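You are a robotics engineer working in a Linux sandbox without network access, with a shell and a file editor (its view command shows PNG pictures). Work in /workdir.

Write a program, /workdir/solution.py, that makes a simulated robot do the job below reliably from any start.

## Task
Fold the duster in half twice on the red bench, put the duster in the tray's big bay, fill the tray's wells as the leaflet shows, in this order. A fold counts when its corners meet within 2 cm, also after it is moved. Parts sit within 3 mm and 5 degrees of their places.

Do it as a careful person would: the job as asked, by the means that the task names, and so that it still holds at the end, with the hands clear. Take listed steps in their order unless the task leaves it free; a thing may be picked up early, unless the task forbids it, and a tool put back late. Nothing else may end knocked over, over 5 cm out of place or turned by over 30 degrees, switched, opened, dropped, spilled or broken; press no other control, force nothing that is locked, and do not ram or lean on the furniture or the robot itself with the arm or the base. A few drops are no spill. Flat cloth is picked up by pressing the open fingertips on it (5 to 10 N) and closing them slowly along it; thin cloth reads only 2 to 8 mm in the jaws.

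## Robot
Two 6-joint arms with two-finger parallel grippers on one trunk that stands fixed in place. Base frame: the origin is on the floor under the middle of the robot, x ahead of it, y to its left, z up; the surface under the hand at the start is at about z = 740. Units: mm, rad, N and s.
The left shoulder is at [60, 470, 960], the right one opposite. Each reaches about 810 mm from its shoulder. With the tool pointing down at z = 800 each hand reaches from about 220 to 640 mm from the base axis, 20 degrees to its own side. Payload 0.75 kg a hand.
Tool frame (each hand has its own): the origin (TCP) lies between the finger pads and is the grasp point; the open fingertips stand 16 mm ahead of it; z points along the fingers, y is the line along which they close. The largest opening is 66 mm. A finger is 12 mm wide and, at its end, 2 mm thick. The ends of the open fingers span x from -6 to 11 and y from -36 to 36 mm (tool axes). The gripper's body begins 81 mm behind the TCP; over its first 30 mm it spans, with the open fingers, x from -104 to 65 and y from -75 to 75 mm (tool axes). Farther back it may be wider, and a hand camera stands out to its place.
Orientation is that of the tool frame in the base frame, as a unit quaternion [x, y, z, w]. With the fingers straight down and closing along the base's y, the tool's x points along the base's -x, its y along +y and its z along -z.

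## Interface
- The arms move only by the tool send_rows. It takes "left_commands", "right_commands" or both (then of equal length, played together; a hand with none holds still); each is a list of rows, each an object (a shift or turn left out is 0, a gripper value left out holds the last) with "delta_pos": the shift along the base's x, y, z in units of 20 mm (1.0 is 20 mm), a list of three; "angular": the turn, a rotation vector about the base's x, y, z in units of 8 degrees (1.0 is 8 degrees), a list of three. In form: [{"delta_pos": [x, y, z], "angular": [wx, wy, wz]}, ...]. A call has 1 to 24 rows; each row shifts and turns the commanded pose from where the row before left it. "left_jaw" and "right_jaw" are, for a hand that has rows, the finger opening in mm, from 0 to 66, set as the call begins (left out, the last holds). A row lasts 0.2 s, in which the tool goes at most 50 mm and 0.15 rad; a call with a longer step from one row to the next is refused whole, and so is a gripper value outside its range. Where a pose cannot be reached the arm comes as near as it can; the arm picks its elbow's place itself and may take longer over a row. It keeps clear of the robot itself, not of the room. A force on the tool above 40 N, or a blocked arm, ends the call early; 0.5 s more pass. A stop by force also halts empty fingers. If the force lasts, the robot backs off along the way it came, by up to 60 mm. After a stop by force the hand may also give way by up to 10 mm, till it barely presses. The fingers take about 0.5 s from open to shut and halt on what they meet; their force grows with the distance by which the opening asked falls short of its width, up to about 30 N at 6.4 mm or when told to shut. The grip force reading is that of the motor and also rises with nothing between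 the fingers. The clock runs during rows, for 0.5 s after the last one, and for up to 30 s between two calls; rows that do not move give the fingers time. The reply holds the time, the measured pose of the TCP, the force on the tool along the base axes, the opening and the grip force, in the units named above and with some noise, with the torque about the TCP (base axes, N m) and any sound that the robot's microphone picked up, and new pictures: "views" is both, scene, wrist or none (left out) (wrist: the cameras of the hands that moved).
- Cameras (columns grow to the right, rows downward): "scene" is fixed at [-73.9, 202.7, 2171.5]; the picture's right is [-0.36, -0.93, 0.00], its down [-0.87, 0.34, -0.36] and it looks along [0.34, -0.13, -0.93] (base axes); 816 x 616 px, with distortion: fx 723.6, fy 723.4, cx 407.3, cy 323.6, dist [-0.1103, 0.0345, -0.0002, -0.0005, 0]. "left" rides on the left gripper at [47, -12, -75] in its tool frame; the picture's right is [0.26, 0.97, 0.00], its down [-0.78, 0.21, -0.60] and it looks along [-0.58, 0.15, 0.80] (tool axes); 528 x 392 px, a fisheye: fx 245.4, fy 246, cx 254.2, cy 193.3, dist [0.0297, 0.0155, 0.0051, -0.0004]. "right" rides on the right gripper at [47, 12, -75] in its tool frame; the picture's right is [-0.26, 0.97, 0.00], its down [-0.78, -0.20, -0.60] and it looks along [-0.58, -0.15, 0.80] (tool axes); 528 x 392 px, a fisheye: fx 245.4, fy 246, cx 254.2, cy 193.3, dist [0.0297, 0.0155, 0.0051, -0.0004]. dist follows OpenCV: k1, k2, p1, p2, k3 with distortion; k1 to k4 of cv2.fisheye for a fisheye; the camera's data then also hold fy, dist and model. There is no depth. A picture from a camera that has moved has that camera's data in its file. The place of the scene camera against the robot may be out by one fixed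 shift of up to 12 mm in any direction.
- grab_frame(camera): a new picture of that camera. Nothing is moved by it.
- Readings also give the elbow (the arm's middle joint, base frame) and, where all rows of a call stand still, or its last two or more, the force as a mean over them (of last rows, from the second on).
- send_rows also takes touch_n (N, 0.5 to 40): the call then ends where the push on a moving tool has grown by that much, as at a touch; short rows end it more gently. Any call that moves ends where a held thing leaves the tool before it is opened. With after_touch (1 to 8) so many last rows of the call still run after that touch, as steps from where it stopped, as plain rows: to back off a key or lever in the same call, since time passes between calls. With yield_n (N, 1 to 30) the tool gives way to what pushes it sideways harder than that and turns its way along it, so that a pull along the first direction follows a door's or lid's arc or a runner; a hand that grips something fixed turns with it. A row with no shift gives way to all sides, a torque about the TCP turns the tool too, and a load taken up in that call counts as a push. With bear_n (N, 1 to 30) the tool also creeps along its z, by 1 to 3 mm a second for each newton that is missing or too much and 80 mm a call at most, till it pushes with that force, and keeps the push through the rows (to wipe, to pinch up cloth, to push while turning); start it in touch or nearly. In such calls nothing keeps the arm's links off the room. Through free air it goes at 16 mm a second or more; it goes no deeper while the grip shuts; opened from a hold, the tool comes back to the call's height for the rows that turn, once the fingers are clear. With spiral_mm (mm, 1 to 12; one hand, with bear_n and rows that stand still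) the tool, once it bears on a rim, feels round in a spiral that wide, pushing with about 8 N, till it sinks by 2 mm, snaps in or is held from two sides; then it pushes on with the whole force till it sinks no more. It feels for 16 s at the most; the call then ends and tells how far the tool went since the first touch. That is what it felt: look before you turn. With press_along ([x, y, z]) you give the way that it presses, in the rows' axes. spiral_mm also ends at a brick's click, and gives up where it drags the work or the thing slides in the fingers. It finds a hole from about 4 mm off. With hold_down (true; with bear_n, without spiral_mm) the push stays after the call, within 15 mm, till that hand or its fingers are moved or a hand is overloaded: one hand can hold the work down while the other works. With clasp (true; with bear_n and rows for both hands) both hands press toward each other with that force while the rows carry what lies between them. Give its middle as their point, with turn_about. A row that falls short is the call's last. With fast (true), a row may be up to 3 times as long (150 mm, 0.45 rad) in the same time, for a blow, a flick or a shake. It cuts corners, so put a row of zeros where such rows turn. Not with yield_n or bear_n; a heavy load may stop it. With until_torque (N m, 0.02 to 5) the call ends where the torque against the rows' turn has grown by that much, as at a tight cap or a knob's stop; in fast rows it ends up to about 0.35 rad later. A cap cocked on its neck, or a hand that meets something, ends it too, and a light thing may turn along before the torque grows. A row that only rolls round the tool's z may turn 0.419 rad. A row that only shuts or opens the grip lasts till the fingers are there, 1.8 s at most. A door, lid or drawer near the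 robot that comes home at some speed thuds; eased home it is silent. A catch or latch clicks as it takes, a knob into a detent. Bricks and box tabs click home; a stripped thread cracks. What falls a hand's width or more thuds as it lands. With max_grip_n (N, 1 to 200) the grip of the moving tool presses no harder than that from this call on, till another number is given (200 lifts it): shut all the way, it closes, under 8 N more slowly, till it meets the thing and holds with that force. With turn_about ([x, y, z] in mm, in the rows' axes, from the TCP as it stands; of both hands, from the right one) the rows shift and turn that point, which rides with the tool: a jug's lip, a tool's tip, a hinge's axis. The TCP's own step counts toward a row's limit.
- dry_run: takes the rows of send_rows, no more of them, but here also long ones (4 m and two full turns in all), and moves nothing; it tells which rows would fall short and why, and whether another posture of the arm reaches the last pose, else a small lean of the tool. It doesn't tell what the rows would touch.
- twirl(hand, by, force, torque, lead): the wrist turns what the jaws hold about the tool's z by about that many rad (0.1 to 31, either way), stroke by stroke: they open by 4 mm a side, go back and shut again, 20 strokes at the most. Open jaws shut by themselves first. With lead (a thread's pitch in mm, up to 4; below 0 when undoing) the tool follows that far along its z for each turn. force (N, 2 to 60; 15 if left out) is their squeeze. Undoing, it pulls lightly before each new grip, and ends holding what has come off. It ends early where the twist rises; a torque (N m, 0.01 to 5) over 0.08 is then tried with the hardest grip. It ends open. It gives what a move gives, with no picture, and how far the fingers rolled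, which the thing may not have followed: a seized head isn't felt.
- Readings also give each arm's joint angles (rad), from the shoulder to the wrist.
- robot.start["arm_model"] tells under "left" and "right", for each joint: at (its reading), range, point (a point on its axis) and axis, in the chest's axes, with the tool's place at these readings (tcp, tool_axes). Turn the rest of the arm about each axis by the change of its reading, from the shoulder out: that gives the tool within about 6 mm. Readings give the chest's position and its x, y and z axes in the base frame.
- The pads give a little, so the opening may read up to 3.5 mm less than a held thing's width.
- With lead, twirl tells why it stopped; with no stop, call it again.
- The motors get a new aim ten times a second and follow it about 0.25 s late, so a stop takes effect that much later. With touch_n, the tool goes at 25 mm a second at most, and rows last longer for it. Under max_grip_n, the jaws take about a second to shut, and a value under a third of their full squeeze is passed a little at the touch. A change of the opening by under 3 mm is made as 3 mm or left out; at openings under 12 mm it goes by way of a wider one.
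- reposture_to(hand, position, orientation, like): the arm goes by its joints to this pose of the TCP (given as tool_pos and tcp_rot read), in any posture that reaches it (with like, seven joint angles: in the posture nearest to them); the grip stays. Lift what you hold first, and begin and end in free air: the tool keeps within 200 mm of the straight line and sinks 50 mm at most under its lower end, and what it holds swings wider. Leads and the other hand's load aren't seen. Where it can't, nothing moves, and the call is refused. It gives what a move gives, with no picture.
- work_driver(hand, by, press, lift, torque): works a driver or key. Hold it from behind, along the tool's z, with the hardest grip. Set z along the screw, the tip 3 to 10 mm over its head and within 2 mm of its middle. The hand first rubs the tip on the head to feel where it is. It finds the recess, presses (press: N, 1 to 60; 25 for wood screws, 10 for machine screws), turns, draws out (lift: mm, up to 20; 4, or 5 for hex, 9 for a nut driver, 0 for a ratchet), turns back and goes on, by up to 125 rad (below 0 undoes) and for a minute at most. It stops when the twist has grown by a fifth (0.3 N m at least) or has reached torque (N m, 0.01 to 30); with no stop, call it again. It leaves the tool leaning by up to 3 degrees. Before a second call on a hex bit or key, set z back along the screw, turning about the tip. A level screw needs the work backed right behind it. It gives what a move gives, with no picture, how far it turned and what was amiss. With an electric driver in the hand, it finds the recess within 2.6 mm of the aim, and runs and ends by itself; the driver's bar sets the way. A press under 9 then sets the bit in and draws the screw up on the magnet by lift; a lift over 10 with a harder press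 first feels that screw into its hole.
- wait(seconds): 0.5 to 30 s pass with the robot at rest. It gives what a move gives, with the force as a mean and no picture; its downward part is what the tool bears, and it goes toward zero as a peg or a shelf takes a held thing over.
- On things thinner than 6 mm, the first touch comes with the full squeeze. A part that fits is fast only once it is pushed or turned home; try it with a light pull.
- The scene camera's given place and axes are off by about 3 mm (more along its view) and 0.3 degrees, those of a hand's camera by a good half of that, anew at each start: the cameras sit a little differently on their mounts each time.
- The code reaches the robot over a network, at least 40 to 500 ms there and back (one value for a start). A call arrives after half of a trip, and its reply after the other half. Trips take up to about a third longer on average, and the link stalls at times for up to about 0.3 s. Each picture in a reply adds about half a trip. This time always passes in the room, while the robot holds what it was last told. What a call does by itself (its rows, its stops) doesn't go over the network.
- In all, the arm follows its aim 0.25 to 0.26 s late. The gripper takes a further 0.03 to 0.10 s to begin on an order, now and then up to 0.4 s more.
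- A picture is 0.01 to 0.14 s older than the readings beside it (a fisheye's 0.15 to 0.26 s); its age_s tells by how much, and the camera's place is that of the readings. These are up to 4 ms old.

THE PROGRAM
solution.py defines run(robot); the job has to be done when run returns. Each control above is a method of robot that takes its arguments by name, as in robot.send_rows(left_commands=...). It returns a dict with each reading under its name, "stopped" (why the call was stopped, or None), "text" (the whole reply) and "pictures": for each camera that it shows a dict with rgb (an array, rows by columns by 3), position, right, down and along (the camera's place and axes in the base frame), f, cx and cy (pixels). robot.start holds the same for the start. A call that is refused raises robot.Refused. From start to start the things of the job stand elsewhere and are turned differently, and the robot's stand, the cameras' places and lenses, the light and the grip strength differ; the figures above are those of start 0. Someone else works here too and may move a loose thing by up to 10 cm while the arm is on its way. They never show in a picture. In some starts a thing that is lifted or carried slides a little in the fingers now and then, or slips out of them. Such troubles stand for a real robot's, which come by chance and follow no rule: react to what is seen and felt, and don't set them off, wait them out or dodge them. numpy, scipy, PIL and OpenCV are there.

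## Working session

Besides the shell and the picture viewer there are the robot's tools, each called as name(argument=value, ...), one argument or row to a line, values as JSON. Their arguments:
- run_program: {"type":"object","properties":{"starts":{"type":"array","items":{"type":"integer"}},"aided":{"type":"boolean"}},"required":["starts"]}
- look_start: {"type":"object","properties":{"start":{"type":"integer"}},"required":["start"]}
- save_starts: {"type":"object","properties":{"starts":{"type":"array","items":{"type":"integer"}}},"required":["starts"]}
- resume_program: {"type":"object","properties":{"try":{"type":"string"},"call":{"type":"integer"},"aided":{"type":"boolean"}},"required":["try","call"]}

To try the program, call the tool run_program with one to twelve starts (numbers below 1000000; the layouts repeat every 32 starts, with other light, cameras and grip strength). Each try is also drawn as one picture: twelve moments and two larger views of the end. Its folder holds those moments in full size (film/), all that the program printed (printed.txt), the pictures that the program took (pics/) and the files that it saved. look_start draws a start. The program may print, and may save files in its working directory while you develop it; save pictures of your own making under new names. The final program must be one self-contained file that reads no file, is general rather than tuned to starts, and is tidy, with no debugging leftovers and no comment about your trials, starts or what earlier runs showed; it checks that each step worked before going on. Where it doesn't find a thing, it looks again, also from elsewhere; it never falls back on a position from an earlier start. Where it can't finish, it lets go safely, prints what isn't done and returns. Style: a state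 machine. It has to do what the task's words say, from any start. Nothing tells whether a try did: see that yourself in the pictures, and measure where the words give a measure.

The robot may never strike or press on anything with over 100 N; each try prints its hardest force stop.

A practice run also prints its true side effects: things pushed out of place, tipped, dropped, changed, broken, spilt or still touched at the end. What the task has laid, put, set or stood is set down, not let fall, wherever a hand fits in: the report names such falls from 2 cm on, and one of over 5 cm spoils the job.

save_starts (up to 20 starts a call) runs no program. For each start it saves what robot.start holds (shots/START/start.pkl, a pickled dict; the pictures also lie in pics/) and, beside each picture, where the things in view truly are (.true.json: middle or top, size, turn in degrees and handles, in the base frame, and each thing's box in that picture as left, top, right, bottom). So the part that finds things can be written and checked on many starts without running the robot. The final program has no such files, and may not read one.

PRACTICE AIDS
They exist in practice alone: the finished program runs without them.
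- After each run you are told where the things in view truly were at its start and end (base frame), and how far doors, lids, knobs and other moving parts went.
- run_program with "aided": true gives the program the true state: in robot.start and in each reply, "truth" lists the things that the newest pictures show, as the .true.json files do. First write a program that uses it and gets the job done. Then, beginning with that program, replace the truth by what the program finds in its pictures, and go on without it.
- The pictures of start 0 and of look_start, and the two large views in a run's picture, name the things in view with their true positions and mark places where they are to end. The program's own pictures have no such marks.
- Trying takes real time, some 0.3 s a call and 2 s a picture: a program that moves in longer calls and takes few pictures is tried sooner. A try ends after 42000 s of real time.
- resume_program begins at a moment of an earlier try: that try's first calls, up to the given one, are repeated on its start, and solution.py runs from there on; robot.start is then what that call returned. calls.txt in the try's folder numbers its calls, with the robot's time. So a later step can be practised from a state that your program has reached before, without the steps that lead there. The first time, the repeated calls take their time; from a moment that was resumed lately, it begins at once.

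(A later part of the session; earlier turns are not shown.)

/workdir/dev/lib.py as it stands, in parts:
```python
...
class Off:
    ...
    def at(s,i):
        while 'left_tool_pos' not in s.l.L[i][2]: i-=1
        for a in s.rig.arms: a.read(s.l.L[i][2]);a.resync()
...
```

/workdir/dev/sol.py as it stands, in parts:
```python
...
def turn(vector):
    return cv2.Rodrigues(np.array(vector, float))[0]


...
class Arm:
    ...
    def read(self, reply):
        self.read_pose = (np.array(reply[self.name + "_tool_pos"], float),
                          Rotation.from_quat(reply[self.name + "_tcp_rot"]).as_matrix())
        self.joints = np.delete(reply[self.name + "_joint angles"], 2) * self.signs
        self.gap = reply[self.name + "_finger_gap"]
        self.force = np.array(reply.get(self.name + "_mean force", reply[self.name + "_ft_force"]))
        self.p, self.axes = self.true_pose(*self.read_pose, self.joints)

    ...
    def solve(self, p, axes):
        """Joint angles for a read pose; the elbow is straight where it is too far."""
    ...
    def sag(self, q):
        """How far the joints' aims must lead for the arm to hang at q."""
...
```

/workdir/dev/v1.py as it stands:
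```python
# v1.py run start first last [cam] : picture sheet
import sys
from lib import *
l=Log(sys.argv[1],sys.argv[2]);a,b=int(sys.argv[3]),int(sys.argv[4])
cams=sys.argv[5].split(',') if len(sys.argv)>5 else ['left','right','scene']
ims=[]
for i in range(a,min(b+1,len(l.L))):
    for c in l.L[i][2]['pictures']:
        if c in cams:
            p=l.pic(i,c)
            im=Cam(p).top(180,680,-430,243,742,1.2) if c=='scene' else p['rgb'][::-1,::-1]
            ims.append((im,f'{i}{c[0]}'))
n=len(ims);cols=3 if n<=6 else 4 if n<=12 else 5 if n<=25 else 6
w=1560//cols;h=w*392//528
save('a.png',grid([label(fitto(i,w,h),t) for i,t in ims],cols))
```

```bash
cd /workdir/dev && grep -h 'find\|fine' ../runs/013_start{5,31}/log.txt | cut -c1-200; awk -F'[][]' '$2<77 || ($2>207 && $2<270) || $2>312' ../runs/013_start21/log.txt | cut -c1-140 | tail -n +10 | grep -v tray; python3 v1.py 13 21 208 269
```

```text
[38] fine [647.8   0.4  -0. ] [ 525.4 -304.8   -0. ] [1.2 3.9 1.5 2.8 1.9 1.5 1.5 2.  1.8 1.6 1.5 2.6 1.7 5.1 2.6 3.  1.7 3.  2.1 3.2 1.7 1.3 2.2 2.9] [ 8.8  4.1 -4.6 -0.  -0.1 -0.2] [ 0.9  0.4 -0.5 -
[38] find beeswax tin 0.69 (array([681.6, 417.3, 740. ]), 0)
[38] find soap bottle 0.70 (array([578.2, 413.8, 740. ]), 0)
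[38] find oil bottle 0.75 (array([455.6, 430.5, 740. ]), 0)
[38] find cork rubber 0.40 None
[38] find cream filler stick 0.62 (array([479.9, 173.4, 740. ]), 0)
[38] find red filler stick 0.80 (array([387.3, 503.9, 740. ]), 0)
[38] find black filler stick 0.67 (array([430.6, 225.4, 740. ]), 0)
[38] fine [590.8   4.1   0. ] [ 471.2 -303.2    0. ] [1.3 3.4 1.7 2.4 1.2 2.2 1.2 2.5 1.4 2.8 1.5 1.6 2.3 2.  1.4 3.1 2.  5.  1.9 3.7 2.5 1.6 2.8 2.3] [-3.1  5.9 -5.1  0.1 -0.1  0.4] [ 0.6 -0.7  0.5 -
[38] find beeswax tin 0.76 (array([425.9, 390.5, 740. ]), 0)
[38] find soap bottle 0.68 (array([691.3, 354. , 740. ]), 0)
[38] find oil bottle 0.70 (array([382. , 299.4, 740. ]), 0)
[38] find cork rubber 0.40 None
[38] find cream filler stick 0.59 (array([320.3, 143.1, 740. ]), 0)
[38] find red filler stick 0.78 (array([646.5, 453.2, 740. ]), 0)
[38] find black filler stick 0.63 (array([495.5, 275.6, 740. ]), 0)
[43] find beeswax tin 0.83 (array([466.1,  73.9, 740. ]), 0)
[46] find beeswax tin 0.86 (array([464. ,  71.8, 740. ]), 0)
[49] grasp beeswax tin left 47.80 47.99 [ 0.8 -0.1  0.1] -40.00 10.00
[50] carry 5 [14, 14, 14, 14, 14, 14, 14, 14]
[52] set down [ 6.9  0.1 33. ] [ -66.2 -160.3    4.9] [366.3 -20.  740. ]
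[54]    down [0.9 0.2 2.2] [-5.2  8.   8.6]
[57] find beeswax tin 0.84 (array([364.3, -21. , 740. ]), 0)
[61] find beeswax tin 0.83 (array([362.3, -17.7, 740. ]), 0)
[63] find beeswax tin 0.85 (array([363.7, -19.6, 740. ]), 0)
[66] grasp beeswax tin right 47.80 47.93 [ 0.3  0.5 -1. ] -0.00 0.00
[67] carry 8 [14, 14, 14, 14, 14, 14, 14, 14, 42, 42, 42, 42, 42, 42, 42, 42, 42]
[69]    off [-2.5 -2.2  5.1] [-0.3  1.2  0. ] held [-0.5  0.4 33.5] [  1.8  -0.1 -57.3]
[71]    off [-0.2 -0.5  1.8] [ 0.1 -0.   0. ] held [-0.4  0.3 33.4] [  1.6   0.  -57.3]
[72]    in [ 0.6  1.2 11.9] [-0.2 -0.6  1.8]
[73]    home [1.  1.3 2.1] [-6.9 -3.7  3.2]
[76] RESULT beeswax tin [439.0, -354.0, 766.0] 79.00 0 [518.0, -355.0, 756.0]
[210] find cream filler stick 0.81 (array([437.7, 238.3, 740. ]), 0)
[213] find cream filler stick 0.84 (array([437.9, 238.4, 740. ]), 0)
[217] grasp cream filler stick left 17.00 18.00 [-0.   0.2 -0.4] -36.75 10.00
[218] carry 8 [14, 14, 14, 14, 14, 14, 14, 14, 14, 14, 14, 14, 14, 14]
[220] set down [ 8.1 -0.3 46.4] [-121.1 -121.5   10.2] [366.3 -20.  740. ]
[222]    down [0.8 0.  0.2] [ 1.6 -2.8 10.3]
[225] find cream filler stick 0.84 (array([366.3, -20. , 740. ]), 0)
[230] find cream filler stick 0.73 (array([359. , -19.5, 740. ]), 0)
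[232] find cream filler stick 0.73 (array([365.4, -16. , 740. ]), 0)
[234] find cream filler stick 0.82 (array([365.7, -17.1, 740. ]), 0)
[239] grasp cream filler stick right 17.00 18.00 [0.9 0.9 1.3] 30.17 0.00
[240] carry 6 [14, 14, 14, 14, 14, 14, 14, 14, 14, 42, 42, 42, 42, 42, 42, 42, 42]
[242]    off [-3.  -3.5  6.6] [-0.2  1.   0.3] held [ 0.4 -0.  49.7] [  0.7   0.6 -57.3]
[244]    off [0.6 0.  1.3] [ 0.   0.6 -0.7] held [ 0.4 -0.2 50.3] [ -0.    0.6 -57.3]
[245]    in [ 2.3  1.8 14.4] [-2.3 -1.5 19.6]
[246]    felt [ 4.3  2.9 14.7] [ 5.  -0.1  8.4]
[247]    felt [ 6.9  1.6 14.4] [6.5 0.6 5.8]
[249]    off [-7.6  0.5 -6.6] [ 0.1  1.2 -0.1] held [ 0.4 -0.3 50.5] [ -0.1   0.3 -57.3]
[251]    off [-1.9  0.5 -0.3] [0.3 0.8 0.3] held [ 0.1 -0.3 50.9] [ -0.4   0.2 -57.3]
[253]    off [-0.2 -0.1 -0.2] [-0.2  0.4 -0. ] held [ 0.4 -0.2 51.2] [ -0.9   0.3 -57.3]
[254]    in [ 2.3  0.7 13.8] [-1.5 -0.6 11.7]
[255]    felt [ 4.6  1.  14. ] [5.5 1.9 5.1]
[256]    felt [ 5.9 -0.5 13.8] [5.8 1.3 4. ]
[258]    off [-4.8  0.7 -4. ] [ 0.1  1.1 -0.9] held [ 0.3 -0.3 51.2] [ -0.9  -0.1 -57.3]
[260]    off [ 0.7  1.  -0.8] [-0.1  0.8  0.6] held [ 0.3 -0.3 51.9] [ -1.5   0.2 -57.3]
[262]    off [-1.4  0.1 -0.2] [0.2 0.1 0.8] held [ 0.1 -0.4 51.8] [ -1.3  -0.  -57.3]
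[264]    off [-0.2 -0.4 -0.4] [ 0.1 -0.1 -0.1] held [ 0.4 -0.1 51.8] [ -1.6  -0.3 -57.3]
[265]    in [ 0.   0.2 11.4] [1.1 0.7 2.6]
[266]    home [0.4 0.3 2.2] [0.9 0.3 2. ]
[269] RESULT cream filler stick [374.0, -359.0, 776.0] 90.00 0 [519.0, -355.0, 756.0]
[314] find black filler stick 0.80 (array([508., 287., 740.]), 0)
[317] find black filler stick 0.78 (array([508.3, 286. , 740. ]), 0)
[322] grasp black filler stick left 17.00 18.00 [-1.7  0.6 -2.8] 14.47 10.00
[323] carry 8 [14, 14, 14, 14, 14, 14, 14, 14, 14, 14, 14, 14, 14, 14, 14, 14, 14]
[325] set down [ 5.3 -0.1 45.4] [  -0.1 -170.3   -0.4] [366.3 -20.  740. ]
[327]    down [ 0.4 -0.4 -0.5] [0.3 0.2 1.9]
[330] find black filler stick 0.73 (array([364.3, -20. , 740. ]), 0)
[334] find black filler stick 0.74 (array([360.5, -18.1, 740. ]), 0)
[336] find black filler stick 0.81 (array([365. , -17.4, 740. ]), 0)
[339] grasp black filler stick right 17.00 18.00 [-0.5  0.6 -0.4] 28.07 0.00
[340] carry 6 [14, 14, 14, 14, 14, 14, 14, 14, 14, 42, 42, 42, 42]
[345] {'name': 'black filler stick', 'centre': [372.0, -274.0, 803.0], 'size': [18.0, 18.0, 56.0], 'yaw': 90.0, 'tilt': 2, 'foot_top_z': [77
```

View /workdir/tmp/a.png

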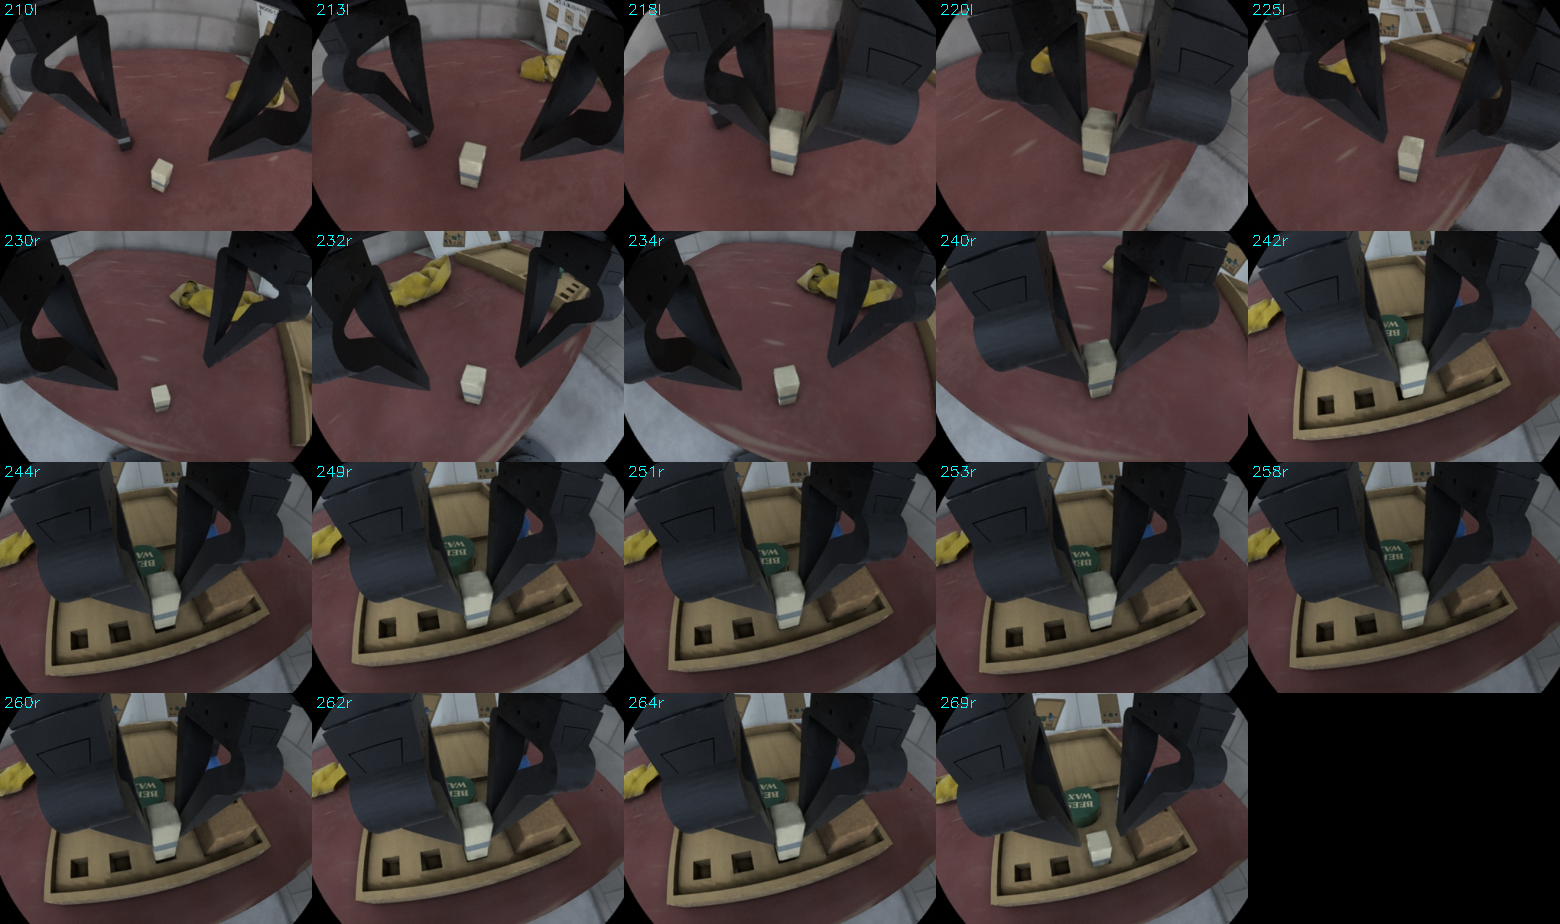

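```bash
cd /workdir/dev && cat > j1.py <<'E'
from lib import *
import sol,sys
o=Off(sys.argv[1],sys.argv[2]);a=o.rig.right
o.at(0);p,R=a.command
np.set_printoptions(precision=1)
prev=None
for i,(n,k,r) in enumerate(o.l.L):
    if n=='send_rows' and 'right_commands' in k:
        for row in k['right_commands']: p=p+np.array(row['delta_pos'])*20;R=sol.turn(np.array(row['angular'])*8*sol.DEG)@R
        a.read(r);q=a.solve(*a.read_pose);qc=a.solve(p,R)
        if int(sys.argv[3])<=i<=int(sys.argv[4]):
            f=lambda v:' '.join('%6.1f'%x for x in v*1e3)
            print(i,'dc',f(qc-prev[1]),'| dq',f(q-prev[0]),'| e',f(qc-q-a.sag(q)))
        prev=q,qc
E
python3 j1.py 13 21 235 268;python3 j1.py 13 21 300 310
```

```text
235 dc   -7.9   18.8  -24.2    6.9   -4.0   65.3 | dq   -2.7   22.3  -16.2    5.4   -2.5   65.1 | e   -4.0   17.9   -7.4    6.5   -2.2   -1.8
236 dc   -0.5   42.9   34.8    1.3  -64.4  -12.0 | dq   -2.6   44.4   14.5    3.0  -58.8  -16.1 | e   -1.9   16.4   12.8    4.8   -7.8    2.3
237 dc    6.5  -25.9    8.6   -3.7   -6.3   16.4 | dq    2.1   -0.9   14.4   -0.6   -7.8   12.5 | e    2.5   -8.7    7.0    1.7   -6.4    6.2
238 dc    0.0   -5.5  -19.2   -1.2    7.7   -8.0 | dq    0.4    0.6  -13.8   -0.9    6.0   -3.1 | e    2.1  -14.7    1.7    1.4   -4.7    1.3
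239 dc    0.0    0.0    0.0    0.0    0.0    0.0 | dq   -0.0   -0.3    0.2   -3.1   -0.1    3.1 | e    2.1  -14.5    1.5    4.5   -4.5   -1.8
241 dc -666.6 -657.3 1066.8   18.6 -373.3 -129.5 | dq -668.1 -660.6 1064.9   18.0 -378.1 -140.5 | e    3.7  -23.4    2.5    5.0    0.0    9.3
243 dc   13.3   44.1    5.0    0.2  -36.5   20.8 | dq    8.9   12.3    3.6   -1.8  -34.4   28.0 | e    8.0    8.6    3.8    7.1   -2.0    2.1
245 dc    2.9   28.1   19.4   -3.2  -56.3  -15.0 | dq    6.1   19.2    7.3   -2.4  -38.5   -6.3 | e    4.8   17.6   15.8    6.4  -19.7   -6.7
246 dc    0.1  -25.1    0.4    0.7   -3.3    6.2 | dq    1.8   -3.0    3.9   -1.8  -17.3    1.1 | e    3.0   -4.4   12.3    8.9   -5.6   -1.7
247 dc    0.0   -0.0    0.0    0.9   -0.0    0.0 | dq   -5.1    5.6   -8.3   -2.9    3.4    3.1 | e    8.1   -9.8   20.6   12.6   -9.0   -4.7
248 dc    0.2  -27.4    8.2    4.4   44.6  -10.6 | dq    6.6  -14.5   22.7    8.3   27.8   -7.5 | e    1.6  -23.3    6.1    8.7    7.5   -7.8
250 dc   -7.5  -11.8  -27.3  -13.9    8.3    9.8 | dq   -3.0  -11.3  -14.7   -4.8   16.5    0.7 | e   -2.9  -23.7   -6.4   -0.4   -0.6    1.3
252 dc    8.0   -3.9   18.1  -11.9  -18.1   17.1 | dq    4.5   -4.6    6.6  -16.0  -15.3   18.2 | e    0.5  -23.0    5.1    3.8   -3.4    0.2
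254 dc   -5.1   54.4   14.9    4.7  -48.5   -8.5 | dq   -1.3   17.9    5.0    3.6  -34.4   -7.8 | e   -3.2   13.6   14.9    4.9  -17.4   -0.4
255 dc    4.4  -25.0    0.3   -1.5   -3.3    6.0 | dq    0.5    0.5   -1.6   -5.3   -8.4   14.5 | e    0.6  -11.8   16.8    8.7  -12.3   -9.0
256 dc   -0.0    0.0   -0.0   -0.5    0.0   -0.0 | dq   -5.7   -0.6    2.3    0.4   -8.0  -11.9 | e    6.3  -11.2   14.5    7.8   -4.2    2.9
257 dc    5.8  -25.1   -0.9    5.4   51.2    3.6 | dq   11.8  -11.8    2.6    4.1   48.5   12.6 | e    0.3  -24.8   11.0    9.1   -1.8   -6.1
259 dc   -4.9   -9.4  -16.3  -11.7   -9.1  -15.7 | dq    0.5   -6.9   -9.3   -7.5    1.0  -10.0 | e   -5.0  -27.2    4.1    4.9  -11.8  -11.8
261 dc   -0.9  -12.2   30.4   -2.8  -18.2   17.4 | dq    0.4  -11.6   17.4   -1.3  -14.0    7.5 | e   -6.4  -28.0   17.1    3.5  -15.9   -1.9
263 dc    5.5   30.4  -18.0   -5.5    9.0   19.5 | dq    1.3    0.2    0.9  -13.3   -6.4   31.2 | e   -2.1    2.2   -1.8   11.3   -0.5  -13.6
265 dc    3.4   32.7   17.2   -1.1  -39.9    2.3 | dq    1.3   22.7    8.6    5.7  -37.2  -10.4 | e    0.0   12.2    6.7    4.5   -3.2   -0.9
266 dc    0.6   27.7    5.2   -0.5  -32.9    1.2 | dq    1.0   26.8    3.0   -4.2  -29.0    6.8 | e   -0.4   13.2    8.9    8.2   -7.1   -6.5
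267 dc    0.0    0.0    0.0    0.0    0.0    0.0 | dq   -0.5    3.7    0.9    2.1   -0.8   -0.2 | e    0.1    9.5    7.9    6.1   -6.3   -6.3
268 dc    0.7 -131.7  -39.6    3.5  136.3   -7.3 | dq    0.5  -95.8  -26.9    4.6  124.4  -12.9 | e    0.3  -26.7   -4.5    5.0    5.6   -0.8
300 dc   -8.1   35.1   19.1   10.3  -55.8   -9.3 | dq  -10.2   -0.3   20.7    7.7  -57.6  -10.0 | e   -7.8   14.7    2.1   12.2   -3.7   -8.6
302 dc    8.1    3.0    5.1    0.5   -8.0   -2.7 | dq   -0.7    3.7    1.9    9.1   -6.2   -5.3 | e    0.9   14.0    5.2    3.5   -5.5   -5.9
304 dc    3.9  -34.3   10.0   -6.7  -10.4  -11.0 | dq    7.5    1.0    6.3  -10.4   -4.2   -5.2 | e   -2.7  -21.4    8.9    7.3  -11.7  -11.8
306 dc   -7.2   -2.9  -17.1    6.7   12.7   -2.1 | dq   -4.4   -1.1   -6.8    6.2    8.2   -8.8 | e   -5.4  -23.2   -1.4    7.8   -7.2   -5.1
308 dc    9.8   48.6   34.1   -9.9  -61.1   18.5 | dq    4.5   11.3   23.2   -8.2  -53.8   17.9 | e   -0.2   14.1    9.4    6.1  -14.3   -4.5
309 dc   -5.4   26.3    4.6    3.3  -30.9   -8.6 | dq   -0.6   28.0    2.5    0.6  -30.5   -1.4 | e   -4.9   12.5   11.4    8.8  -14.7  -11.8
310 dc    0.0    0.0    0.0    0.0    0.0    0.0 | dq   -2.8   -0.2    6.7    3.6  -11.7   -7.6 | e   -2.2   12.7    4.7    5.3   -3.0   -4.2
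```

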